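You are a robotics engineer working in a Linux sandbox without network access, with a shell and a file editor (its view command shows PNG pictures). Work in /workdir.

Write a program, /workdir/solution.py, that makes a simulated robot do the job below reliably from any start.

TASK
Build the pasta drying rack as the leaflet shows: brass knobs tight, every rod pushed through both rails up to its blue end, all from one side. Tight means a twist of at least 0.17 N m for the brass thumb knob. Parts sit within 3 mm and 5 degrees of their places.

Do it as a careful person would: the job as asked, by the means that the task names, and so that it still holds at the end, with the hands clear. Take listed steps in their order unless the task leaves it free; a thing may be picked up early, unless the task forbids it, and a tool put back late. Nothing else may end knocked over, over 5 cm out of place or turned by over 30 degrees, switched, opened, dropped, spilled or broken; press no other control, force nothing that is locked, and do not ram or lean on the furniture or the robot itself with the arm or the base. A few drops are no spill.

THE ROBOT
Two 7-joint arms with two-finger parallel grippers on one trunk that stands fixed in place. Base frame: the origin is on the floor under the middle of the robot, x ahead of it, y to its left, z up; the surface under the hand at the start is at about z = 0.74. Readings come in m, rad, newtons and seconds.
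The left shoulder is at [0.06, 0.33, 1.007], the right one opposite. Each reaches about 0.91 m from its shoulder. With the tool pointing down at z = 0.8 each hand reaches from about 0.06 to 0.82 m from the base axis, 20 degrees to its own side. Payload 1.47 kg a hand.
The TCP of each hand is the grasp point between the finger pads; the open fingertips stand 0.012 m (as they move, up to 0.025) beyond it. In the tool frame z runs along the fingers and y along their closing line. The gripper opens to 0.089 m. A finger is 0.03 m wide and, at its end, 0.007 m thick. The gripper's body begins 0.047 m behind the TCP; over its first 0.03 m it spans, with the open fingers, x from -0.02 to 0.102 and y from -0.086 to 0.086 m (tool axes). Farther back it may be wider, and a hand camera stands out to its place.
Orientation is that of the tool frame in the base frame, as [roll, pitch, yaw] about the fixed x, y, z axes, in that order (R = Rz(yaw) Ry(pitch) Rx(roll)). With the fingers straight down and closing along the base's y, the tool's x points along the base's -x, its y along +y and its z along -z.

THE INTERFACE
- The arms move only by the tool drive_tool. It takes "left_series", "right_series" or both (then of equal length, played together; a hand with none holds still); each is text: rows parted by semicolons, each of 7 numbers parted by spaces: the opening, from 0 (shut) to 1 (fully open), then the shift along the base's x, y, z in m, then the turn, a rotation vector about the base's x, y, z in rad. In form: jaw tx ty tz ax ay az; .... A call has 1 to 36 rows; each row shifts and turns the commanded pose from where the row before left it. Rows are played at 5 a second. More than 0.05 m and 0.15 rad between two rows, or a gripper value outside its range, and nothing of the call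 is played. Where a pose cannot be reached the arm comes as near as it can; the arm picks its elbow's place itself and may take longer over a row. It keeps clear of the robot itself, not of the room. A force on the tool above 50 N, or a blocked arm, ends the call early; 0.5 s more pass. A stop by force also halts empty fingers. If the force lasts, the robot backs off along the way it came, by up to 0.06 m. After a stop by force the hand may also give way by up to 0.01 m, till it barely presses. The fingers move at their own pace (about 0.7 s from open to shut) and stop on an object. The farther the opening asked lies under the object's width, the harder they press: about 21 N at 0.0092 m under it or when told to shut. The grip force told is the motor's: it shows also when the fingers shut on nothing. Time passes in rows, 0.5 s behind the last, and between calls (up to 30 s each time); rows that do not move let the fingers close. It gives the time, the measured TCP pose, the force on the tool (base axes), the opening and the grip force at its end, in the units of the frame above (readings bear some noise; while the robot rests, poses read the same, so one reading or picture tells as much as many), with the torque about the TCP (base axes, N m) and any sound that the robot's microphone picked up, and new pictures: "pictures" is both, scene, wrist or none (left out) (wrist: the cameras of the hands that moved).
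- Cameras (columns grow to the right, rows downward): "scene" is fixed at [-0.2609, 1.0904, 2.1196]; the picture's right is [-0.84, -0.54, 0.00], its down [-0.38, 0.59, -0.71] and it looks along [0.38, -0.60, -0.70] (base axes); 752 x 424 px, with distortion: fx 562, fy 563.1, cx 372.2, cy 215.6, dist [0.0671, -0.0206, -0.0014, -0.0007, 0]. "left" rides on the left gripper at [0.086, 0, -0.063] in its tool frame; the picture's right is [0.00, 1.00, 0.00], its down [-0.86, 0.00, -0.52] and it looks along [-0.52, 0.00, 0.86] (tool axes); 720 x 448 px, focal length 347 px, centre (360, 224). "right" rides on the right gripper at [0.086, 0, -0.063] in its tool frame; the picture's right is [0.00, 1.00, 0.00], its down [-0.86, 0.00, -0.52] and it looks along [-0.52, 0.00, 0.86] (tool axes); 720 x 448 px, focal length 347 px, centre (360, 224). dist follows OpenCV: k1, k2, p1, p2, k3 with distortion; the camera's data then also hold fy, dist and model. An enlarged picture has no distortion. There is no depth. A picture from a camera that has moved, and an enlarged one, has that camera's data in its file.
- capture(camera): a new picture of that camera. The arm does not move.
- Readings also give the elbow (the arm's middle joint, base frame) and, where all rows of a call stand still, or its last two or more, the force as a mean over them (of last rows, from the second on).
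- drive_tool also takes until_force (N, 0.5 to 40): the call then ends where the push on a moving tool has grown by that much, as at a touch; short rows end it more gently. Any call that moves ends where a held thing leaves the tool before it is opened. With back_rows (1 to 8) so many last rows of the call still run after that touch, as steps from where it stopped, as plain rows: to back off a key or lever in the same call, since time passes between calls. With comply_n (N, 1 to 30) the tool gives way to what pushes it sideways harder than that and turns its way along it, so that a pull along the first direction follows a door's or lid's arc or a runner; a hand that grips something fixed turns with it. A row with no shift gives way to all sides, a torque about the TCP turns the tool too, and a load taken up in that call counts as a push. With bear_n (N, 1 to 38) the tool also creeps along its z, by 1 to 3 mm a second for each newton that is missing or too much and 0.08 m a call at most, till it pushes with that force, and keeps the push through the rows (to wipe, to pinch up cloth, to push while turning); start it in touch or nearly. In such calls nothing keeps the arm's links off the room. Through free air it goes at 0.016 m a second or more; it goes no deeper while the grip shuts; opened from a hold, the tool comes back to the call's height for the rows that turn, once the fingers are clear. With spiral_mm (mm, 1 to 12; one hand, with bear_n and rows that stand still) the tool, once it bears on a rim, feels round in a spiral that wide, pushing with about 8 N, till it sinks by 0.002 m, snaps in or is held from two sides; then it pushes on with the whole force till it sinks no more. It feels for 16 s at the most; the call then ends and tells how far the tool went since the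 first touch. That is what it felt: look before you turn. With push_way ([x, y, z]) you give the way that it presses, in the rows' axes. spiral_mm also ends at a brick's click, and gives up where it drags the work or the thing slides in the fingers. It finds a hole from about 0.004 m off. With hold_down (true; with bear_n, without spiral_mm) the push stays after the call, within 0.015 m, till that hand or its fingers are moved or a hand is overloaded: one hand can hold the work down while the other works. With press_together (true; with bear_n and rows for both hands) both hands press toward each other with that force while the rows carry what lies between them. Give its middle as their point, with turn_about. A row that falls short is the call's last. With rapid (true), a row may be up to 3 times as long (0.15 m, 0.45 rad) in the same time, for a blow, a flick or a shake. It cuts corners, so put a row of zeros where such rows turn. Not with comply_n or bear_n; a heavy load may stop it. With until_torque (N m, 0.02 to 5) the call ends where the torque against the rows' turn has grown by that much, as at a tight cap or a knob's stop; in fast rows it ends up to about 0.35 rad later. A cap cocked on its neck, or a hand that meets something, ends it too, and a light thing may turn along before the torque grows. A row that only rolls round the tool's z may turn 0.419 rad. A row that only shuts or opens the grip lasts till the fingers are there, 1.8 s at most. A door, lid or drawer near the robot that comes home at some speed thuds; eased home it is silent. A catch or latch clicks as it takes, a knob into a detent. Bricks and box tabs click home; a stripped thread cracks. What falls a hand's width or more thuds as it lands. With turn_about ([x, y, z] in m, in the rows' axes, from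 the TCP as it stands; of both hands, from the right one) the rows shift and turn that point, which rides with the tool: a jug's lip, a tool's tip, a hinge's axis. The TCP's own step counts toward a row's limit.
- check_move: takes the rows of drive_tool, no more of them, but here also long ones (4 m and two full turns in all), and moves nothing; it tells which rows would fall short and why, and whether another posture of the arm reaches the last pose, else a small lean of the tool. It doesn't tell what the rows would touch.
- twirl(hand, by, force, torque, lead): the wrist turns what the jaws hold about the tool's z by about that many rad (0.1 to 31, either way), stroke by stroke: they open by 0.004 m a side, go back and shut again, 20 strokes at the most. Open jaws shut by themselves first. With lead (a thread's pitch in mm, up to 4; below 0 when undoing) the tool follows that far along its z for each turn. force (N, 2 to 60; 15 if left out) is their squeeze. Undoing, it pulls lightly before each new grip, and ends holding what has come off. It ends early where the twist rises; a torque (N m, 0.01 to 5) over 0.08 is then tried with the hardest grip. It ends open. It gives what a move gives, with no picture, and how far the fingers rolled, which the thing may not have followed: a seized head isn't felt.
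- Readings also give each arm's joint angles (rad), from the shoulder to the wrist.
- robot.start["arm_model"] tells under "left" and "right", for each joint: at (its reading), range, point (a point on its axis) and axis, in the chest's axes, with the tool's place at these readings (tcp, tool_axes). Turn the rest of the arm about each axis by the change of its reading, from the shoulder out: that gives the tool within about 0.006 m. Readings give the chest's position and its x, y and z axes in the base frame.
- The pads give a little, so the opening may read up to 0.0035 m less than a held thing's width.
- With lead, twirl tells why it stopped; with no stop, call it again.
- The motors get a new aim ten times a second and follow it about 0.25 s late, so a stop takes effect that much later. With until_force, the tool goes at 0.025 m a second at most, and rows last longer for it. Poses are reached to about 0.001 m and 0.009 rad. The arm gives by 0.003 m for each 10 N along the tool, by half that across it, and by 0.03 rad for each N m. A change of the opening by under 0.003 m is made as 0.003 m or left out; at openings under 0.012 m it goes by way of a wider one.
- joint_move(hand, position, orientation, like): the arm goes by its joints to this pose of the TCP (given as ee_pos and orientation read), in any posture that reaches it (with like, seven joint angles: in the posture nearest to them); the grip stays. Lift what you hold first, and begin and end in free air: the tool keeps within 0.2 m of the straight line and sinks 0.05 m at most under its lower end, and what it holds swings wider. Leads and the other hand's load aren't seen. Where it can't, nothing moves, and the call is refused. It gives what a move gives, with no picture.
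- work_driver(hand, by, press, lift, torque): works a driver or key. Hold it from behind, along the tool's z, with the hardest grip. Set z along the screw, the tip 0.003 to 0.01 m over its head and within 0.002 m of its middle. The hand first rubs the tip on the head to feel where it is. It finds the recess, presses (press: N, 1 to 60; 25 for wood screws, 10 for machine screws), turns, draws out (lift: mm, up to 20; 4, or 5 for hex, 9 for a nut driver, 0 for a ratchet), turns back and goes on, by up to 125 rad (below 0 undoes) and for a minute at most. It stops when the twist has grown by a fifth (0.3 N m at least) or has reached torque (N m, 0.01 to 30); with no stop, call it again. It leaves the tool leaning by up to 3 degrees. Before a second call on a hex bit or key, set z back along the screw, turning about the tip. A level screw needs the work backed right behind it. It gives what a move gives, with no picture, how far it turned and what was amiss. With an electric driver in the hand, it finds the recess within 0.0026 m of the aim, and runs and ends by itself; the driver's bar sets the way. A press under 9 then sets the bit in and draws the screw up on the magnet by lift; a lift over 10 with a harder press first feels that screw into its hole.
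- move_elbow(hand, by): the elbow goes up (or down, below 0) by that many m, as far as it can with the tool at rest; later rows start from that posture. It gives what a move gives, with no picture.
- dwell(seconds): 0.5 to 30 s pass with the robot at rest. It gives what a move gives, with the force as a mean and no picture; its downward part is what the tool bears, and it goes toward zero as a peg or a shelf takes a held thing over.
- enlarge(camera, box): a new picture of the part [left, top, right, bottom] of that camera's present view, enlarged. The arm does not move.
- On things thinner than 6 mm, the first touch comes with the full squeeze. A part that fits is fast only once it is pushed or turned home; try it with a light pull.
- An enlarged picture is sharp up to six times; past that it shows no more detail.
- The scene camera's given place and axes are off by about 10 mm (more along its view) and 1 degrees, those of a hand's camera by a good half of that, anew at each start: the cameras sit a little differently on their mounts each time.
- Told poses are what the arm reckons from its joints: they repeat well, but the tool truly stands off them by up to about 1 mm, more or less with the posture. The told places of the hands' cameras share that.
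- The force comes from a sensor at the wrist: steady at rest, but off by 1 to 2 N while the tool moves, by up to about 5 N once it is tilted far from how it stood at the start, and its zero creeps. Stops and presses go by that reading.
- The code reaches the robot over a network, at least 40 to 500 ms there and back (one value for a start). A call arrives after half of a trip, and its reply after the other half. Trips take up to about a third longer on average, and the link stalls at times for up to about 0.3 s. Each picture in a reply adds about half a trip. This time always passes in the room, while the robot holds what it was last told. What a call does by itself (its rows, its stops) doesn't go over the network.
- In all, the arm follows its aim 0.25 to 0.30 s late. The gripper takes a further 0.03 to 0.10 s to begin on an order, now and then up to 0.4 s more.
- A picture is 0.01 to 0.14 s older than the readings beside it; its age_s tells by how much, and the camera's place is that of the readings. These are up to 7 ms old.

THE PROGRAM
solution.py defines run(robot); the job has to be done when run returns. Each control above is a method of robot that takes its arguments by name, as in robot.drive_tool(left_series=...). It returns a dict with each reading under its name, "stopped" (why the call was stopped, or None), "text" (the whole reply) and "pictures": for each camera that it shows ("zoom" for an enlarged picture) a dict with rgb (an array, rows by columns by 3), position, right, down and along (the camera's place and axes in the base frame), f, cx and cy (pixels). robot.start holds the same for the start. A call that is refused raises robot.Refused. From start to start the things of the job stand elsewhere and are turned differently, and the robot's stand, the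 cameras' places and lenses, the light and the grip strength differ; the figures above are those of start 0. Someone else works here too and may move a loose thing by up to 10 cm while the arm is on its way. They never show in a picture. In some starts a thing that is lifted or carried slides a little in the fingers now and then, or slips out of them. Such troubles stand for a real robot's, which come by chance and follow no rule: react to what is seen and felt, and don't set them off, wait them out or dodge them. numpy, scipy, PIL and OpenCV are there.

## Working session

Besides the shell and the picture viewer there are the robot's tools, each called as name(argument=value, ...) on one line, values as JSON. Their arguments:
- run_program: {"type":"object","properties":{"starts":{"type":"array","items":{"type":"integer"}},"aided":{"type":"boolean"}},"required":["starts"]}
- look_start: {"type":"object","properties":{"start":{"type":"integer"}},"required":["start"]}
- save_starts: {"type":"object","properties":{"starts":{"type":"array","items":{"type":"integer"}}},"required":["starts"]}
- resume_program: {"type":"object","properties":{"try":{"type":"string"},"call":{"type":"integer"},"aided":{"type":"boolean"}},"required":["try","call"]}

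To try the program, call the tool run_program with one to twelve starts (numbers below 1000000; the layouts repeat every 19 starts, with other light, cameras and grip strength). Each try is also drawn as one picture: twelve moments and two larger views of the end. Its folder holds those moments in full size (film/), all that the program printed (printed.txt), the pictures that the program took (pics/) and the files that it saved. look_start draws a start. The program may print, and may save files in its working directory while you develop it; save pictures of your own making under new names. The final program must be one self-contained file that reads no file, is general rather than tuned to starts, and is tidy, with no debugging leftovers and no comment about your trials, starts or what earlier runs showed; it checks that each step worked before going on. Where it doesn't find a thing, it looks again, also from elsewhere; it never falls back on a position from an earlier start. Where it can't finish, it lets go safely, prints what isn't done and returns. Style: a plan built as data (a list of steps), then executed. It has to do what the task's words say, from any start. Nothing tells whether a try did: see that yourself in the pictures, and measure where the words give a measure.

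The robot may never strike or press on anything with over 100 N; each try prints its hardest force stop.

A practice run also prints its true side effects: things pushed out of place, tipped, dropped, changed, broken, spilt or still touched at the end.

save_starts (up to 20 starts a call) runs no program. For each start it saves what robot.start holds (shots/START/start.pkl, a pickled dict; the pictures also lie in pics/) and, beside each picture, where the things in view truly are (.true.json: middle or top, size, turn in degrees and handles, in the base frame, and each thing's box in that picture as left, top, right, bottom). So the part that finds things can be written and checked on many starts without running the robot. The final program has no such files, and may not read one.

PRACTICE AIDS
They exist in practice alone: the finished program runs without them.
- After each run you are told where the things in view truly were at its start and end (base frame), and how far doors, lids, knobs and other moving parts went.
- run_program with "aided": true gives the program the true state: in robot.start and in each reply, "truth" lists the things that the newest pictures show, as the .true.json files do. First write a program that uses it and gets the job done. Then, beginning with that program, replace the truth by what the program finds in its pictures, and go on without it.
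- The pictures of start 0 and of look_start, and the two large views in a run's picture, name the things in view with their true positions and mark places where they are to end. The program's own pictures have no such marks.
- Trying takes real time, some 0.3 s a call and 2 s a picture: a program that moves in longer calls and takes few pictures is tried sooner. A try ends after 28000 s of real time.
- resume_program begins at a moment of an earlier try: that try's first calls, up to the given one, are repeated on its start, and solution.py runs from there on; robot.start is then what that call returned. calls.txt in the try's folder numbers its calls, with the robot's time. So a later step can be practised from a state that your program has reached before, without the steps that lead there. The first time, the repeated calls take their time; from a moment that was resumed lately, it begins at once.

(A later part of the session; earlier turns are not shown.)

```bash
cd /workdir && cat src/e_build.py
```

```text
# ---------------------------------------------------------------- the job

HOLES = range(3, -4, -1)
TRACKED = 0.64          # the share of its edges by which the base counts as standing where it stood
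STROKE = 240            # of the wrist, while a knob runs down its thread
TIGHT = 0.26            # N m, with a margin over the 0.17 asked for

# Viewpoints as roll, tilt and distance of the camera; and as arm, place from the base's middle and roll.
CALIBRATION_VIEWS = [(0, 35, 0.38), (-110, 10, 0.34), (-40, -5, 0.30), (40, 25, 0.28), (110, 10, 0.34)]
SURVEY_VIEWS = [("right", 0.02, -0.30, 0), ("right", 0, -0.30, -80), ("left", 0, 0.02, 50), ("left", -0.10, 0.20, 30),
                ("left", 0.16, 0.24, 0), ("left", 0.12, 0.46, -30), ("left", -0.10, 0.46, -30)]
MARGIN = 0.01           # by how much the fingers stand wider than a part
LIFT = shift(z=0.045)


@dataclass
class Hold:
    """How a thing is to be handled: the arm, the grasp, and where it goes."""
    arm: Arm
    grasp: Grasp
    thing: Thing
    twist: np.ndarray = None        # how it is turned in its seat
    stopover: np.ndarray = None     # or where it is laid down, to be gripped another way

    def tool(self, back=0.0):
        return self.thing.pose @ self.grasp.pose @ shift(z=-back)


class Builder:
    def __init__(self, robot):
        self.robot = robot
        self.arms = {side: Arm(robot, side) for side in ("right", "left")}
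        self.base = None        # the pose of the base's top
        self.middle = None      # of the place of work
        self.mounted = {}       # how far short of its seat each part in the rack is, by part and slot
        self.loose, self.fixtures = [], []
        self.bare = None        # a map of how far around each cell the table is bare
        self.source = None      # where the thing in the hand goes back to after a mishap
        self.job = None         # the part and the slot that are being worked on
        self.tried = []         # tool poses that the present step has used
        self.surveys = 0

    def seat(self, job, short=0.0):
        """Where a part is let go (a knob on top of its thread), or that far before it."""
        return self.base @ seat(*job) @ shift(*-(short + THREAD_LENGTH * (job[0] is KNOB)) * np.array(job[0].way))

    def rack(self, without=None):
        return [Thing(BASE, self.base)] + [Thing(job[0], self.seat(job, short))
                                           for job, short in self.mounted.items() if job != without]

    def obstacles(self, without=None):
        rack = [] if self.base is None else self.rack(without)
        return rack + self.fixtures + [thing for thing in self.loose if thing is not without]

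    def missing(self, part):
        return part.count - sum(thing.part is part for thing in self.obstacles())

    # Getting about.

    def travel(self, arm, goal):
        """Goes to the goal by the lowest route that keeps clear of everything; from under the rack, backward first."""
        things, routes = self.obstacles() + [TABLE], []

        def room(poses):
            points, radii = arm.body(poses, arm.opening)
            fold = np.linalg.norm(points[:, -1] - arm.shoulder, axis=1) - 0.1
            return np.minimum(clearance(points, radii, things), fold)

        def climb(end, back, height):
            stairs = [end, arm.within_reach(end @ shift(z=-back))] if back else [end]
            return stairs + [arm.within_reach(raised(stairs[-1], height))] * int(stairs[-1][2, 3] < height)

        for back, height in product((0, 0.08, 0.16), np.arange(min(arm.aim[2, 3], goal[2, 3], 1.15), 1.2, 0.02)):
            up, down = climb(arm.aim, back, height), climb(goal, back, height)
            across = up[-1:] + arm.between(up[-1], down[-1], 0.012)
            rooms = [room(poses) for poses in (across, *(way[:1] + arm.along(way, 0.012) for way in (up, down)))]
            wanted = [[rooms[0][i] + 0.25 * distance(pose, across[i]) - 0.002 for pose in across] for i in (0, -1)]
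            lacks = [np.clip(np.min(wanted, axis=0), 0.004, 0.035 if arm.load else 0.025) - rooms[0],
                     *(min(way[0] - 0.003, 0.001) - way for way in rooms[1:])]
            routes.append((np.concatenate(lacks).max(), up[1:] + down[::-1]))
            if routes[-1][0] <= 0:
                break
        arm.go(*min(routes, key=lambda route: route[0])[1])

    def park(self, arm):
        if distance(arm.aim, arm.rest) > 0.01:
            self.travel(arm, arm.rest)
        if arm.winding() > 0.55:
            arm.take_posture(arm.rest)

    def use(self, arm):
        for other in self.arms.values():
            if other is not arm or arm.winding() > 1.3 and not arm.load:
                self.park(other)
        return arm

    def look_at(self, arm, target, roll, tilt, reach):
        """Takes a view of the target from that far, or from as much farther as gives the hand room."""
        for more in np.arange(0, 0.15, 0.015):
            pose = arm.viewpoint(target, reach + more, arm.facing(target, roll, tilt))
            if clearance(*arm.body([pose], arm.opening), self.obstacles() + [TABLE]) > 0.025:
                break
        self.travel(self.use(arm), pose)
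        return arm.look()

    def get_ready(self):
        for arm in self.arms.values():
            arm.go(raised(arm.aim, 1.10))
            arm.take_posture(arm.rest)

    # Finding things.

    @staticmethod
    def base_spots(views):
        return [raised(pose, BASE_TOP) for score, pose in spots(BASE.rests[0][0], views, [], TABLE_TOP, 1) if score > 0.4]

    def find_base(self):
        """Takes the base's pose roughly from its colour."""
        found = self.base_spots([arm.first_view for arm in self.arms.values()])
        for arm, ahead in product(self.arms.values(), (0.45, 0.65, 0.3)):
            found = found or self.base_spots([self.look_at(arm, (ahead, 0.05 * arm.sign, TABLE_TOP), 0, 30, 0.45)])
        if not found:
            raise Mishap("the base is not to be seen")
        self.base, self.middle = found[0], origin(raised(found[0], TABLE_TOP))

    def calibrate(self, side):
        arm = self.arms[side]
        views = [self.look_at(arm, origin(self.base), roll * arm.sign, tilt, reach)
                 for roll, tilt, reach in CALIBRATION_VIEWS]
        base = Thing(BASE, (self.base_spots(views) or [self.base])[0])
        if calibrate(arm, base, views) < 0.7:
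            arm.correction = np.eye(4)
            raise Mishap(f"the {side} camera's views of the base don't agree")
        self.base = raised(base.pose, BASE_TOP)

    def track_rack(self, views, least=TRACKED):
        """Corrects the rack's pose by views of its base; gives the share of the base's edges that they show."""
        base, *others = self.rack()
        motion, share = fit([base], views, others + views[0].arm.carried() + self.loose, (3, 3, 1, 0.2, 0.2, 1))
        if share > least:
            pose = motion @ self.base
            self.base = shift(*origin(pose)[:2], BASE_TOP) @ turn(z=heading(pose))
        return share

    def find_rack(self, arm):
        """Looks at the rack from above, and searches for it in case it has been moved."""
        views, last_seen = [], self.base
        for roll in (0, 60, -60):
            views.append(self.look_at(arm, origin(last_seen), roll, 25, 0.42))
            found = []
            for self.base in [last_seen] + self.base_spots(views):
                self.base = fit(self.rack(), views, arm.carried(), (15, 15, 0.1, 0.1, 0.1, 4))[0] @ self.base
                found.append((self.track_rack(views, FOUND), self.base))
            share, self.base = max(found, key=lambda pair: pair[0])
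            if share > FOUND + 0.11 * (3 - len(views)):
                return views
            self.base = last_seen
        raise Mishap("the rack is not to be seen")

    def survey(self):
        """Finds all loose parts anew; each round of views is taken from other sides than the last."""
        views, known = [], [thing.middle() for thing in self.loose if not thing.stray]

        def untouched(thing):
            return self.source is None or any(np.linalg.norm(thing.middle() - middle) < 0.008 for middle in known)

        for _ in range(2):
            twist = (0, 35, -35)[self.surveys % 3]
            self.surveys += 1
            views += self.find_rack(self.arms["right"])
            views += [self.look_at(self.arms[side], self.middle + (x, y, 0), roll + twist, 25, 0.42)
                      for side, x, y, roll in SURVEY_VIEWS]
            self.loose = []
            for part in LOOSE_PARTS:
                self.loose += filter(untouched, find(part, views, self.obstacles(), self.missing(part)))
            if self.job and self.job not in self.mounted and self.missing(self.job[0]):
                with suppress(Mishap):      # it may have dropped into its seat
                    self.measure(self.job, views[0])
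            for part in filter(self.missing, LOOSE_PARTS):
                self.find_strays(part, views)
            self.bare = bare_table(views, self.obstacles())
            if not any(map(self.missing, LOOSE_PARTS)):
                break

    def find_strays(self, part, views):
        """Takes a close look at the places where a missing part seems to lie."""
        base, *others = self.obstacles()
        things, doubtful = find(part, views, self.obstacles(), 1) + suspects(part, views, base, others), []

        def apart(thing):
            return not overlaps(thing, self.rack()[1:] + self.loose)

        while things and self.missing(part) and len(doubtful) < 4:
            near = [thing for thing in things if np.linalg.norm((thing.middle() - things[0].middle())[:2]) < 0.04]
            things = [thing for thing in things if thing not in near]
            share, thing = self.examine(near)
            if share > 0.7 and apart(thing):
                self.loose.append(thing)
            else:
                doubtful.append((share, thing))
        for share, thing in sorted(doubtful, key=lambda pair: -pair[0]):
            if share > 0.5 and self.missing(part) and apart(thing):
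                self.loose.append(thing)

    def examine(self, things):
        """Looks at a place from three sides; gives the likeliest of the things that may lie there, with its share."""
        target, views = things[0].middle(), []
        arm = self.arms["left" if target[1] > 0 else "right"]
        points = np.vstack([part_spheres(thing)[:, :3] for thing in things])
        for roll in (70, 0, -70):
            views.append(arm.zoom(self.look_at(arm, target, roll, 0, 0.32), points, margin=30))
        return identify(things, views, self.obstacles())

    def note_holders(self):
        for fixture, part in ((STAND, LEG), (CRADLE, ROD)):
            row = [thing for thing in self.loose if thing.part is part]
            self.fixtures += [holder(fixture, row)] if len(row) == part.count else []

    # Setting the base where both arms can work on it.

    def draw_in(self):
        for _ in range(3):
            pull = self.pull_needed()
            if pull < 0.006:
                return
            arm, hook = self.plan_hook()
            arm.opening = FULL_OPENING
            self.travel(self.use(arm), shift(z=0.04) @ hook)
            if self.track_rack([arm.look()]) < TRACKED:
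                raise Mishap("the base is not where it was")
            if arm.feel([hook], 6):
                raise Mishap("there is no room behind the base")
            arm.go(shift(x=-pull - 0.011) @ hook, step=0.008)
            arm.go(shift(x=0.008) @ arm.aim, shift(x=0.008, z=0.05) @ arm.aim)
            self.base = shift(x=-pull) @ self.base
            self.find_rack(arm)

    def pull_needed(self):
        """How far the base has to come for an upright hand to reach each knob; less if parts lie in its way."""
        studs = [origin(raised(self.seat((KNOB, corner)), 0.97)) for corner in CORNERS]
        spheres, rooms = np.vstack([(0, 0, 0, 0), *map(part_spheres, self.loose)]), []
        for pull in np.arange(0, 0.2, 0.005):
            stretch = max(min(arm.stretch(tool_pose(stud - (pull, 0, 0), 0)) for arm in self.arms.values())
                          for stud in studs)
            rooms.append(clearance(spheres[:, :3], spheres[:, 3], [Thing(BASE, shift(x=-pull) @ self.base)]))
            crowded = rooms[-1] < min(0.026, rooms[0] - 0.002)
            if stretch <= (FULL_STRETCH - 0.004 if crowded else GOOD_STRETCH):
                break
        return pull

    def plan_hook(self):
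        """The arm and the pose in which its open fingers stand behind the base's far edge."""
        side, options = 0.015 - 0.15 * np.tan(np.radians(heading(self.base))), []
        for arm, tilt in product(self.arms.values(), range(0, 45, 5)):
            corner = (0.155 + 0.017 * np.tan(np.radians(tilt)), side, -0.017)
            pose = self.base @ tool_pose(corner, 180, tilt) @ shift(x=0.015, z=-0.012)
            options.append((arm.effort(pose) + arm.effort(shift(z=0.04) @ pose) + tilt / 10, arm, pose))
        return min(options, key=lambda option: option[0])[1:]

    # Taking a part.

    def grips(self, thing, others, lead=lambda pose: LIFT @ pose):
        """For each arm and grasp that can get at the thing: the cost, and the best of the thing's like poses."""
        found = {}
        for arm, grasp in product(self.arms.values(), thing.part.grasps):
            options, opening = [], grasp.width + MARGIN
            for pose in thing.pose @ thing.part.turns:
                tool = pose @ grasp.pose
                ends = [tool, tool @ shift(z=-thing.part.standoff), lead(pose) @ grasp.pose]
                cost = sum(map(arm.effort, ends)) + 2 * abs(tool[2, 1]) if arm.effort(tool) < np.inf else np.inf
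                if cost < np.inf and clearance(*arm.body(ends, opening), [TABLE]).min() > 0.001:
                    route = [tool @ shift(z=-back) for back in (0, 0.015, 0.03, 0.05, 0.075, 0.1, 0.13)]
                    room = clearance(*arm.body(route, opening), others).min()
                    cost += 4 * sum(distance(tool, other) < 0.01 and angle(tool, other) < 8 for other in self.tried)
                    options += [(cost + (max(0, 0.012 - room) / 0.004) ** 2, pose)] * int(room > -0.0005)
            if options:
                found[arm, grasp] = min(options, key=lambda option: option[0])
        return found

    def bare_spot(self, part, y):
        """A place on the table, near that y, with room for a part."""
        room = np.minimum(self.bare, clearance(GRID[:, :, None] + (0, 0, TABLE_TOP), 0, self.rack()[:1]))
        score = np.minimum(room, 0.05 + part.solids[0].half.max()) - 0.1 * np.linalg.norm(GRID - (0.5, y, 0), axis=-1)
        return GRID.reshape(-1, 3)[np.argmax(score), :2]

    def stopovers(self, part):
        """Poses in which a part could be let go on the bare table."""
        spheres = part_spheres(Thing(part, np.eye(4)))[:, :3]
        for y in (-0.3, 0, 0.3):
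            spot = shift(*self.bare_spot(part, y), TABLE_TOP + 0.004)
< truncated lines 293-320 >
...own), default=np.inf)
                for key, (cost, pose) in grips.items():
                    if key not in known and cost + after < onward.get(key, [np.inf])[0]:
                        onward[key] = cost + after, {"stopover": pose}
        raise Mishap(f"no {part.name} lies within reach")

    def approach(self, hold):
        self.use(hold.arm).opening = hold.grasp.width + MARGIN
        self.travel(hold.arm, hold.tool(hold.thing.part.standoff))
        return hold.arm.look()

    def inspect(self, thing, view, spread=RESTING, leeway=0.01):
        pivot = level_pivot(thing)
        found = locate([thing], [view], self.obstacles(thing), spread, pivot)
        if not found or np.linalg.norm(thing.middle() - origin(pivot)) > leeway:
            raise Mishap(f"the {thing.part.name} is not where it was")

    def grip(self, hold):
        arm, part = hold.arm, hold.thing.part
        if arm.feel([hold.tool()], 8) and distance(arm.pose(), hold.tool()) > 0.003:
            raise Mishap(f"the fingers met something beside the {part.name}")
        arm.set_fingers(0)
        if abs(arm.reading("finger_gap") - hold.grasp.width) > 0.003:
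            raise Mishap(f"the {part.name} is not between the fingers")
        planned = inverse(hold.grasp.pose)
        off = origin(inverse(arm.pose()) @ hold.thing.pose) - origin(planned)
        arm.load, self.source = Thing(part, shift(off[0], 0, off[2]) @ planned), hold.thing.pose

    def pick(self, hold):
        arm, thing = hold.arm, hold.thing
        thing.stray = True
        if thing.part is RAIL:      # its ends show only from the side
            roll = wrap(arm.roll(hold.tool()) % 180 - 90)
            self.inspect(thing, self.look_at(arm, thing.middle(), roll, 25, 0.24))
            self.inspect(thing, self.approach(hold), (0.5, *RESTING[1:]), 0.004)
        else:
            self.inspect(thing, self.approach(hold))
        self.grip(hold)
        self.loose.remove(thing)
        arm.go(LIFT @ arm.aim, step=0.015)

    def fetch(self, job):
        """Takes a part so that it can be mounted; one that lies awkwardly is first laid down another way."""
        part = job[0]
        things = [thing for thing in self.loose if thing.part is part]
        if not things:
            raise Lack(f"no {part.name} is to be found")
        for _ in range(4):
            hold = self.plan_hold(things, job)
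            self.pick(hold)
            if hold.stopover is None:
                return hold
            self.put_down(hold.arm, hold.stopover)
            things = [Thing(part, shift(z=-0.004) @ hold.stopover, stray=True)]
            if part is KNOB:        # it may topple
                spot = shift(*things[0].middle()[:2], TABLE_TOP)
                things = [self.examine(lying_ways(part, spot, part.rests[0][1]))[1]]
            self.loose += things
        raise Mishap(f"the {part.name} can't be gripped as it should")

    def put_down(self, arm, pose):
        tool = pose @ inverse(arm.load.pose)
        self.travel(arm, LIFT @ tool)
        arm.push(tool, np.array([0, 0, -1]), 0.04, -0.01)
        self.release(arm, 0.05)

    def release(self, arm, back):
        arm.load = None
        arm.set_fingers(min(arm.reading("finger_gap") + MARGIN, FULL_OPENING))
        arm.back_off(back)

    # Putting it in its place.

    def sight_load(self, arm, job, target):
        """Measures how the part sits in the hand; gives a view, and an enlarged one of its tip and the target."""
        part, view = job[0], arm.look()
        held = Thing(part, view.tool @ arm.load.pose)
        ends = np.vstack([end + 0.012 * CUBE for end in (place(held.pose, part.tip), target)])
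        views, across = [view, arm.zoom(view, ends)], view.tool[:3, 1]
        normal = unit(np.cross(held.pose[:3, 0], across))
        pivot = frame(np.column_stack([np.cross(across, normal), across, normal]), place(view.tool, (0, 0, 0.012)))
        level, down, pitch = part.slide
        motion, share = fit([held], views, self.rack(job), (level, 0.5, down, 0.3, pitch, 0.5), pivot)
        if share < FOUND:           # it won't go back into its holder
            self.source = shift(*self.bare_spot(part, 0.3 * arm.sign) - Thing(part, self.source).middle()[:2]) @ self.source
            raise Mishap(f"the {part.name} sits badly in the fingers")
        arm.load.pose, arm.aim = inverse(view.tool) @ motion @ held.pose, arm.pose()
        return views

    def sight_seat(self, job, view):
        """The seat's pose. On top of the legs, which have some play, the parts there tell it."""
        goal, rack = self.seat(job), self.rack(job)
        near = [thing for thing in rack if thing.part in (LEG, RAIL) and clearance(origin(goal)[None], 0, [thing]) < 0.025]
        if near:
            others = view.arm.carried() + [thing for thing in rack if thing not in near]
            motion, share = fit(near, [view], others, (*1.2 - 1.1 * np.abs(job[0].way), 0.1, 0.1, 0.2), goal)
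            goal = motion @ goal if share > FOUND else goal
        return goal

    def line_up(self, hold, job):
        """Hovers before the seat and measures both the part in the hand and the seat; gives the part's goal."""
        arm, part, found = hold.arm, job[0], False

        def hover():
            return self.seat(job) @ hold.twist @ shift(*part.hover) @ inverse(arm.load.pose)

        for _ in range(4):
            self.travel(arm, hover())
            view, enlarged = self.sight_load(arm, job, place(self.seat(job, part.entry) @ hold.twist, part.tip))
            if self.track_rack([view]) < TRACKED and not found:
                found = self.find_rack(arm)
            elif distance(arm.aim, hover()) < 0.012:
                return self.sight_seat(job, enlarged) @ hold.twist
        raise Mishap(f"the {part.name} can't be lined up")

    def push(self, arm, job, goal):
        """Pushes the held part in till it is home, or nearly so for a rod; tells whether it got there."""
        part = job[0]
        try:
            tool, way = goal @ inverse(arm.load.pose), goal[:3, :3] @ part.way
            if arm.push(tool, way, part.entry + 0.003, part.leave or -0.005) > part.slack and part in (LEG, KNOB):
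                arm.feel_for_hole()
        finally:
            self.mounted[job] = shortfall(arm.carried()[0], goal)
        return -0.004 < self.mounted[job] < part.leave + part.slack

    def draw_out(self, arm, job):
        """Draws the held part out of the rack; tells whether it came."""
        start, way = arm.aim, arm.carried()[0].pose[:3, :3] @ job[0].way
        out = shift(*(self.mounted[job] - job[0].entry - 0.012) * way) @ start
        if all(arm.feel([out], TOUCH) for _ in range(3)):
            self.mounted[job] += distance(start, arm.aim)
            return False
        del self.mounted[job]
        return True

    def insert(self, hold, job):
        arm, part = hold.arm, job[0]
        for detour in part.search:
            goal = self.line_up(hold, job) @ detour
            arm.go(*[goal @ shift(*-(part.entry + gap) * np.array(part.way)) @ inverse(arm.load.pose)
                     for gap in (0.012, 0.005)])
            if self.push(arm, job, goal) or not self.draw_out(arm, job):
                return
        raise Mishap(f"the {part.name} does not go in")

    def mount(self, part, slot):
        self.job = job = part, slot
        if job in self.mounted:     # an earlier try has left it there
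            hold = self.plan_hold([Thing(part, self.seat(job))], job)
            hold.thing.pose = self.seat(job, self.mounted[job]) @ hold.twist
            if self.settle(job, self.approach(hold)):
                return
            hold.thing.pose = self.seat(job, self.mounted[job]) @ hold.twist
            self.approach(hold)
            self.grip(hold)
            if not self.draw_out(hold.arm, job):
                raise Mishap(f"the {part.name} sticks")
        else:
            hold = self.fetch(job)
        self.insert(hold, job)
        self.release(hold.arm, part.standoff)
        if not self.settle(job, hold.arm.look()):
            raise Mishap(f"the {part.name} does not go home")

    def settle(self, job, view):
        """Sees whether a part is home and presses it if it is not; tells whether it is home then."""
        part, arm = job[0], view.arm
        for again in (False, True):
            goal = self.measure(job, arm.look() if again else view)
            home = self.mounted[job] < part.slack and (again or not part.leave)
            if home or -0.011 < self.press(arm, job, goal) < part.slack:
                self.mounted[job] = 0.0
                return True
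        return False

    def measure(self, job, view):
        """Measures how far short of its seat a part is, by other views if this one doesn't tell; gives the seat."""
        part, way, arm = job[0], np.array(job[0].way), view.arm
        self.mounted.setdefault(job, 0.0)
        for roll in (None, 50, -50):
            if roll is not None:
                view = self.look_at(arm, origin(self.seat(job, self.mounted[job])), roll, 15, 0.22)
            if self.track_rack([view]) < TRACKED and roll == 50:
                self.find_rack(arm)
            goal = self.sight_seat(job, view)
            for short in (self.mounted[job], 0):
                thing = Thing(part, goal @ shift(*-short * way))
                if locate([thing], [view], self.rack(job), (*0.5 + 4 * np.abs(way), 0.4, 0.4, 0.4), thing.pose):
                    self.mounted[job] = shortfall(thing, goal)
                    return goal
        del self.mounted[job]
        raise Mishap(f"the {part.name} is not in its place")

    def press(self, arm, job, goal):
        """Presses a part along its way with the shut fingertips; gives how far short of the goal it stays."""
        part, short, way = job[0], self.mounted[job], goal[:3, :3] @ job[0].way
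        attitude = (arm.aim if abs(arm.aim[2, 1]) < 0.7 else arm.facing(origin(goal), 0, 15))[:3, :3]
        corner = 0.015 * np.sign(np.round(way @ attitude[:, 0], 1))
        pose = frame(attitude, place(goal, part.tail)) @ shift(x=-corner, z=-FINGERTIP)
        arm.set_fingers(0)
        self.travel(arm, shift(*-(short + 0.012) * way) @ pose)
        self.mounted[job] = arm.push(pose, way, short + 0.008, -0.012)
        arm.back_off(0.03)
        return self.mounted[job]

    # Screwing a knob down.

    def tighten(self, corner):
        job, opening = (KNOB, corner), 0.035
        if job not in self.mounted:
            self.mount(*job)
        above = place(self.seat(job), (0, 0, 0.03))
        arm = min(self.arms.values(), key=lambda a: max(a.stretch(tool_pose(above, 0)), 0.625 * (a.side == "right")))
        arm.opening = opening
        self.travel(self.use(arm), arm.within_reach(shift(z=0.028) @ arm.facing(above, STROKE / 2)))
        goal = self.measure(job, arm.look())
        short = np.clip(self.mounted[job], -THREAD_LENGTH, 0)
        pose = arm.facing(place(goal, (0, 0, short + 0.013)), STROKE / 2)
        self.travel(arm, shift(z=0.02) @ pose)
        if arm.feel([pose], 6):
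            raise Mishap("the fingers met the knob")
        for _ in range(int((THREAD_LENGTH + short) / THREAD_PITCH * 360 / STROKE)):
            stroke = [arm.aim @ turn(z=roll) for roll in np.linspace(0, STROKE, 12)]
            if arm.play(stroke, [0] * 12, until_torque=0.1):
                break
            sunk = shift(z=-THREAD_PITCH * STROKE / 360)
            arm.play(stroke[-1:] + [sunk @ pose for pose in stroke[::-1]], [opening] * 13)
        tight = any(arm.twirl(12, TIGHT) for _ in range(3))
        arm.back_off(0.025)
        self.mounted[job] = -THREAD_LENGTH / 2
        down = short < -0.004 or -0.011 < self.press(arm, job, goal) < -0.002
        if not (tight and down):
            raise Mishap("the knob is not tight on the rail")

    # Ending, and starting over.

    def check_rods(self):
        """Rods may creep back while others are pushed in; the one that stands out most is pressed home again."""
        jobs = [(ROD, hole) for hole in HOLES]
        for _ in range(5):
            view = self.look_at(self.arms["right"], origin(self.seat((ROD, 0))), -110, 25, 0.22)
            for job in jobs:
                self.measure(job, view)
            job = max(jobs, key=self.mounted.get)
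            if self.mounted[job] < 0.0018:
                return
            self.mount(*job)
        raise Mishap("the rods don't stay home")

    def finish(self):
        for arm in self.arms.values():
            self.park(arm)

    def let_go(self):
        """Sets down what a hand still holds where it was taken, unless it is in the rack; draws the hands back."""
        for arm in self.arms.values():
            if arm.load and arm.reading("finger_gap") > 0.003 and not overlaps(arm.carried()[0], self.rack()):
                with suppress(Mishap):
                    self.put_down(arm, self.source)
            arm.load = None
            if distance(arm.aim, arm.rest) > 0.01:
                with suppress(Mishap):
                    self.release(arm, 0.05 * (arm.aim[2, 3] < 1.0))

    def attempt(self, step, *details):
        """Carries out one step, with fresh looks after each mishap; tells whether it was done."""
        self.tried, mishaps = [], []
        while len(mishaps) < 6 and mishaps.count(Lack) < 3:
            try:
                if mishaps and self.surveys:
                    self.survey()
                step(self, *details)
                return True
            except (Mishap, self.robot.Refused) as mishap:
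                print(f"Trouble in {step.__name__}: {mishap}")
                mishaps.append(type(mishap))
                self.tried = [] if isinstance(mishap, Slip) else self.tried
                self.let_go()
        return False


PLAN = [
    ("raise the hands", Builder.get_ready),
    ("find the base", Builder.find_base),
    *[(f"calibrate the {side} camera", Builder.calibrate, side) for side in ("left", "right")],
    ("find the parts", Builder.survey),
    ("note their holders", Builder.note_holders),
    ("bring the base within reach", Builder.draw_in),
    *[(f"leg {corner}", Builder.mount, LEG, corner) for corner in CORNERS],
    *[(f"rail {side}", Builder.mount, RAIL, side) for side in (-1, 1)],
    *[step for corner in CORNERS for step in ((f"knob {corner}", Builder.mount, KNOB, corner),
                                              (f"tighten knob {corner}", Builder.tighten, corner))],
    *[(f"rod {hole}", Builder.mount, ROD, hole) for hole in HOLES],
    ("check the rods", Builder.check_rods),
    ("clear the hands", Builder.finish),
]


def run(robot):
    builder = Builder(robot)
    for index, (_, *step) in enumerate(PLAN):
        if not builder.attempt(*step):
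            builder.attempt(Builder.finish)
            print("Not done:", ", ".join(name for name, *_ in PLAN[index:-1]))
            return
    print("The rack is built.")
```

```bash
cd /workdir && sed -n 290,324p src/e_build.py; cat src/a_geometry.py src/b_arm.py
```

```text
        spheres = part_spheres(Thing(part, np.eye(4)))[:, :3]
        for y in (-0.3, 0, 0.3):
            spot = shift(*self.bare_spot(part, y), TABLE_TOP + 0.004)
            for rest, yaw in product(part.rests[-1][1], range(0, 360, 30)):
                pose = spot @ turn(z=yaw) @ shift(*-Thing(part, rest).middle()[:2]) @ rest
                if sample(self.bare, (place(pose, spheres) - GRID[0, 0])[None, :, :2] / CELL).min() > 0.025:
                    yield pose

    def plan_hold(self, things, job):
        """The easiest way to take one of these things to its seat; failing that, to a stopover on the way there."""
        strays = [thing for thing in things if thing.stray]
        if 0 < len(strays) < len(things):       # they may lie in the way
            with suppress(Mishap):
                return self.plan_hold(strays, job)
        part, stopovers = job[0], None
        goal = self.seat(job, part.leave)
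        puts = self.grips(Thing(part, goal), self.obstacles(job), lambda pose: pose @ shift(*part.hover))
        onward = {key: (cost, {"twist": inverse(goal) @ pose}) for key, (cost, pose) in puts.items() if key[1].mounts}
        picks = [(thing, puts if job in self.mounted else self.grips(thing, self.obstacles(thing))) for thing in things]
        for _ in range(3):
            options = [(cost + onward[arm, grasp][0] + grasp.cost + 6 * ((arm.side == "right") != (part is ROD)),
                        Hold(arm, grasp, thing, **onward[arm, grasp][1]), pose)
                       for thing, grips in picks for (arm, grasp), (cost, pose) in grips.items() if (arm, grasp) in onward]
            if options:
                _, hold, hold.thing.pose = min(options, key=lambda option: option[0])
                self.tried += [hold.tool(), (goal @ hold.twist if hold.stopover is None else hold.stopover) @ hold.grasp.pose]
                return hold
            stopovers = stopovers or [self.grips(Thing(part, pose), self.obstacles()) for pose in self.stopovers(part)]
            known = dict(onward)
            for grips in stopovers:
                after = min((cost + known[key][0] for key, (cost, _) in grips.items() if key in known), default=np.inf)
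                for key, (cost, pose) in grips.items():
                    if key not in known and cost + after < onward.get(key, [np.inf])[0]:
                        onward[key] = cost + after, {"stopover": pose}
        raise Mishap(f"no {part.name} lies within reach")
"""Builds the pasta drying rack: legs, rails, brass knobs and rods, in the leaflet's order.

All poses are 4 x 4 matrices in the robot's base frame, lengths are in metres and angles in degrees.
"""
from contextlib import suppress
from dataclasses import dataclass
from functools import cache, cached_property, partial
from itertools import product

import cv2
import numpy as np
from scipy.spatial.transform import Rotation


# ---------------------------------------------------------------- poses

def frame(rotation, origin=(0, 0, 0)):
    pose = np.eye(4)
    pose[:3, :3], pose[:3, 3] = rotation, origin
    return pose


def shift(x=0.0, y=0.0, z=0.0):
    return frame(np.eye(3), (x, y, z))


def turn(x=0.0, y=0.0, z=0.0):
    return frame(cv2.Rodrigues(np.radians([x, y, z]))[0])


def nudge(six):
    """A small motion: a shift in millimetres and a rotation vector in degrees."""
    return shift(*np.asarray(six[:3]) / 1000) @ turn(*six[3:6])


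def inverse(pose):
    return frame(pose[:3, :3].T, -pose[:3, :3].T @ pose[:3, 3])


def place(pose, points):
    return np.asarray(points, float) @ pose[:3, :3].T + pose[:3, 3]


def origin(pose):
    return pose[:3, 3]


def heading(pose):
    return np.degrees(np.arctan2(pose[1, 0], pose[0, 0]))


def rotation_vector(pose):
    return Rotation.from_matrix(pose[:3, :3]).as_rotvec()


def distance(a, b):
    return np.linalg.norm(origin(a) - origin(b))


def angle(a, b):
    return np.degrees(np.linalg.norm(rotation_vector(inverse(a) @ b)))


def wrap(degrees):
    return (degrees + 180) % 360 - 180


def unit(vectors):
    return vectors / np.maximum(np.linalg.norm(vectors, axis=-1, keepdims=True), 1e-12)


def raised(pose, height):
    return shift(z=height - pose[2, 3]) @ pose


FINGERS_DOWN = turn(y=180)


def tool_pose(position, yaw, tilt=0.0):
    """Fingers down, the camera's side facing yaw + 180; a positive tilt swings the fingers toward that side."""
    return shift(*position) @ turn(z=yaw) @ turn(y=tilt) @ FINGERS_DOWN


def split_pose(pose):
    """A tool pose as position, lean from the vertical (a level rotation vector) and yaw."""
    axis = np.cross((0, 0, -1), pose[:3, 2])
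    lean = unit(axis) * np.degrees(np.arctan2(np.linalg.norm(axis), -pose[2, 2]))
    return origin(pose), lean, heading(turn(*-lean) @ pose @ FINGERS_DOWN)


class Mishap(Exception):
    """A step did not go as it should; the step is tried again."""


class Slip(Mishap):
    """A part has left the fingers."""


class Lack(Mishap):
    """No part of the kind that is needed has been found."""

# ---------------------------------------------------------------- arms

FULL_OPENING = 0.0889
CAMERA_MOUNT = shift(0.086, 0, -0.063) @ turn(y=-31.2) @ turn(z=90)
FINGERTIP = 0.0235      # beyond the TCP, with the fingers nearly shut
TOUCH = 4.5             # N
WRIST_LENGTH, WRIST_OFFSET = 0.247, 0.076
EASY_STRETCH, GOOD_STRETCH, FULL_STRETCH = 0.60, 0.628, 0.643     # from the shoulder to the wrist
EASY_FOLD, FULL_FOLD = 0.22, 0.16
WORKING_POSTURE = [0.3, 0.0, 0.0, 1.8, 0.0, 1.5, 0.3]


class Arm:
    """One arm: keeps track of the commanded pose, turns poses into rows and takes pictures."""

    def __init__(self, robot, side):
        self.robot, self.side = robot, side
        self.sign = 1 if side == "left" else -1
        self.shoulder = np.array([0.06, 0.33 * self.sign, robot.start["chest position"][2]])
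        self.rest = tool_pose((0.36, 0.42 * self.sign, 1.09), 180)
        self.reply = robot.start
        self.mount = self.told_mount(robot.start["pictures"][side])
        self.correction = np.eye(4)     # from the camera's told pose to its true one
        self.table_chroma = None
        self.offsets = []
        self.first_view = self.view_from(robot.start["pictures"][side])
        self.aim = self.pose()
        self.opening = self.reading("finger_gap")
        self.load = None        # the thing in the fingers, in the tool frame

    def reading(self, name):
        return np.array(self.reply[f"{self.side}_{name}"])

    def read_pose(self):
        return frame(Rotation.from_euler("xyz", self.reading("orientation")).as_matrix(), self.reading("ee_pos"))

    def pose(self):
        """The measured tool pose, freed of the readings' steady offset from the camera's data."""
        offset, read = np.median(self.offsets[-15:], axis=0), self.read_pose()
        return frame(Rotation.from_rotvec(offset[3:]).as_matrix() @ read[:3, :3], origin(read) + offset[:3])

    def told_mount(self, picture):
        """Where the camera's data put it on the hand; that may be ahead of its usual place or behind it."""
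        ahead = (picture["position"] - origin(self.read_pose() @ CAMERA_MOUNT)) @ picture["along"]
        return CAMERA_MOUNT @ shift(z=ahead if abs(ahead) > 0.002 else 0)

    def winding(self):
        """How far the shoulder or the forearm has wandered from the working posture, in radians."""
        return np.abs(self.reading("joint angles")[[0, 4]]).max()

    def carried(self):
        return [Thing(self.load.part, self.pose() @ self.load.pose)] if self.load else []

    def view_from(self, picture):
        view, read = View(picture, self), self.read_pose()
        self.offsets.append(np.r_[origin(view.tool) - origin(read), rotation_vector(view.tool @ inverse(read))])
        return view

    # What the arm can reach.

    def bearing(self, position):
        x, y, _ = position - self.shoulder
        return np.degrees(np.arctan2(y, x))

    def facing(self, position, roll, tilt=0.0):
        return tool_pose(position, self.bearing(position) + 180 + roll, tilt)

    def roll(self, pose):
        """How far the last joint stands from the middle of its range."""
        position, _, yaw = split_pose(pose)
        return wrap(yaw - self.bearing(position) - 180)

    def wrist(self, pose):
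        flange = place(pose, (0, 0, -WRIST_LENGTH))
        inward = self.shoulder - flange
        return flange + WRIST_OFFSET * unit(inward - (inward @ pose[:3, 2]) * pose[:3, 2])

    def stretch(self, pose):
        return np.linalg.norm(self.wrist(pose) - self.shoulder)

    def effort(self, pose):
        stretch = self.stretch(pose)
        if not FULL_FOLD < stretch < FULL_STRETCH or pose[2, 2] > 0.1 or abs(roll := self.roll(pose)) > 150:
            return np.inf
        strain = max(0, stretch - EASY_STRETCH, (EASY_FOLD - stretch) / 2)
        return (strain / 0.022) ** 2 + 0.5 * (roll / 90) ** 4 + stretch / 3

    def within_reach(self, pose):
        """The pose, moved toward the shoulder or away from it as far as is needed."""
        for _ in range(100):
            way = np.sign(np.clip(self.stretch(pose), FULL_FOLD, GOOD_STRETCH) - self.stretch(pose))
            if not way:
                break
            pose = shift(*unit((origin(pose) - self.shoulder) * (1, 1, 0)) * 0.004 * way) @ pose
        return pose

    def body(self, poses, opening):
        """The middles and radii of the spheres that stand for hand, load and wrist at each of these poses."""
        spheres = np.vstack([hand_spheres(round(float(opening), 3)), *([part_spheres(self.load)] if self.load else [])])
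        points = [np.vstack([place(pose, spheres[:, :3]), self.wrist(pose)]) for pose in poses]
        return np.array(points), np.r_[spheres[:, 3], 0.065]

    # Moving.

    def between(self, start, goal, step=0.048):
        """Poses from start to goal, one a row, that keep the last joint within its range."""
        (p0, lean0, _), (p1, lean1, _) = split_pose(start), split_pose(goal)
        yaw0, yaw1 = (self.bearing(origin(end)) + 180 + self.roll(end) for end in (start, goal))
        swing = np.hypot(yaw1 - yaw0, np.linalg.norm(lean1 - lean0))
        count = int(max(np.linalg.norm(p1 - p0) / step, swing / 7.5)) + 1
        return [shift(*p0 + s * (p1 - p0)) @ turn(*lean0 + s * (lean1 - lean0))
                @ tool_pose((0, 0, 0), yaw0 + s * (yaw1 - yaw0)) for s in np.arange(1, count + 1) / count]

    def along(self, route, step):
        return [pose for ends in zip(route, route[1:]) for pose in self.between(*ends, step)]

    def take(self, reply, touch=False):
        """Takes in the reply to a move; tells whether an expected touch ended it."""
        self.reply = reply
        stopped = reply.get("stopped")
        if stopped or "out of reach" in reply["text"]:
            self.aim = self.pose()
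        if self.load and self.reading("finger_gap") < 0.003 or "left the tool" in str(stopped):
            raise Slip("the part slipped out of the fingers")
        if "out of reach" in reply["text"]:
            raise Mishap(f"the {self.side} hand can't reach its aim")
        if stopped and not touch:
            raise Mishap(f"the {self.side} hand was stopped: {stopped}")
        return bool(stopped)

    def play(self, poses, openings=None, pictures="none", **options):
        """Plays one row for each pose; tells whether a touch ended the move."""
        openings, touch = openings or [self.opening] * len(poses), bool(options)
        for first in range(0, len(poses), 36):
            rows = []
            for pose, self.opening in zip(poses[first:first + 36], openings[first:]):
                step = np.round(origin(pose) - origin(self.aim), 4)
                twist = np.round(rotation_vector(pose @ inverse(self.aim)), 3)
                self.aim = frame((turn(*np.degrees(twist)) @ self.aim)[:3, :3], origin(self.aim) + step)
                rows.append(" ".join(f"{v:.4f}" for v in (min(1, self.opening / FULL_OPENING), *step, *twist)))
            options[f"{self.side}_series"] = "; ".join(rows)
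            reply = self.robot.drive_tool(pictures=pictures if first + 36 >= len(poses) else "none", **options)
            if self.take(reply, touch):
                return True
        return False

    def go(self, *route, step=0.048):
        poses, start = [], self.aim
        for goal in route:
            poses += self.between(start, goal, step) + [goal]
            start = goal
        self.play(poses[:-1])

    def feel(self, route, force):
        """Moves slowly along the route; tells whether it met that force on the way."""
        return self.play(self.along([self.aim, *route], 0.025), until_force=force)

    def push(self, pose, way, start, end):
        """Moves from start to end before the pose, slowly near both, till a touch; gives how far short it stays."""
        shorts = [short for i, short in enumerate(np.linspace(start, end, 2 + int((start - end) / 0.002)))
                  if short > start - 0.011 or short < end + 0.028 or i % 10 == 0]
        self.feel([shift(*-short * way) @ pose for short in shorts], TOUCH)
        return (origin(pose) - origin(self.pose())) @ way

    def feel_for_hole(self):
        self.play([self.aim] * 2, bear_n=8, spiral_mm=4, push_way=[0, 0, -1])
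        self.aim = self.pose()

    def back_off(self, length):
        self.go(self.within_reach(self.aim @ shift(z=-length)), step=0.025)

    def twirl(self, radians, torque):
        """Turns what lies between the fingers; tells whether it met that torque."""
        self.reply = self.robot.twirl(hand=self.side, by=radians, force=20, torque=torque, lead=THREAD_PITCH * 1000)
        self.aim, self.opening = self.pose(), self.reading("finger_gap")
        return "torque" in str(self.reply["stopped"])

    def set_fingers(self, opening):
        self.play([self.aim], [opening])

    def take_posture(self, pose):
        offset = np.median(self.offsets[-15:], axis=0)
        rotation = Rotation.from_rotvec(-offset[3:]) * Rotation.from_matrix(pose[:3, :3])
        reply = self.robot.joint_move(hand=self.side, position=list(origin(pose) - offset[:3]),
                                      orientation=list(rotation.as_euler("xyz")), like=WORKING_POSTURE)
        self.aim = pose
        self.take(reply)

    # Looking.

    def look(self):
        self.play([self.aim] * 2, pictures="wrist")
        return self.view_from(self.reply["pictures"][self.side])

    def zoom(self, view, points, margin=12):
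        """An enlarged picture of the part of the present view that shows these points."""
        pixels = view.project(points)
        half = np.maximum(np.ptp(pixels, axis=0) / 2 + margin, 40)
        middle = (pixels.min(axis=0) + pixels.max(axis=0)) / 2
        low, high = np.clip(middle - half, 0, view.size - 60), np.clip(middle + half, 60, view.size)
        reply = self.robot.enlarge(camera=self.side, box=[int(v) for v in (*low, *high)])
        return View(reply["pictures"]["zoom"], self)

    def viewpoint(self, target, reach, attitude, row=170):
        """The tool pose, turned like attitude, that shows the target from that far in that row of the picture."""
        rotation = frame(attitude[:3, :3])
        seen_at = place(rotation @ self.mount @ self.correction, unit(np.array([0, row - 224, 347.0])) * reach)
        return self.within_reach(shift(*np.asarray(target) - seen_at) @ rotation)
```

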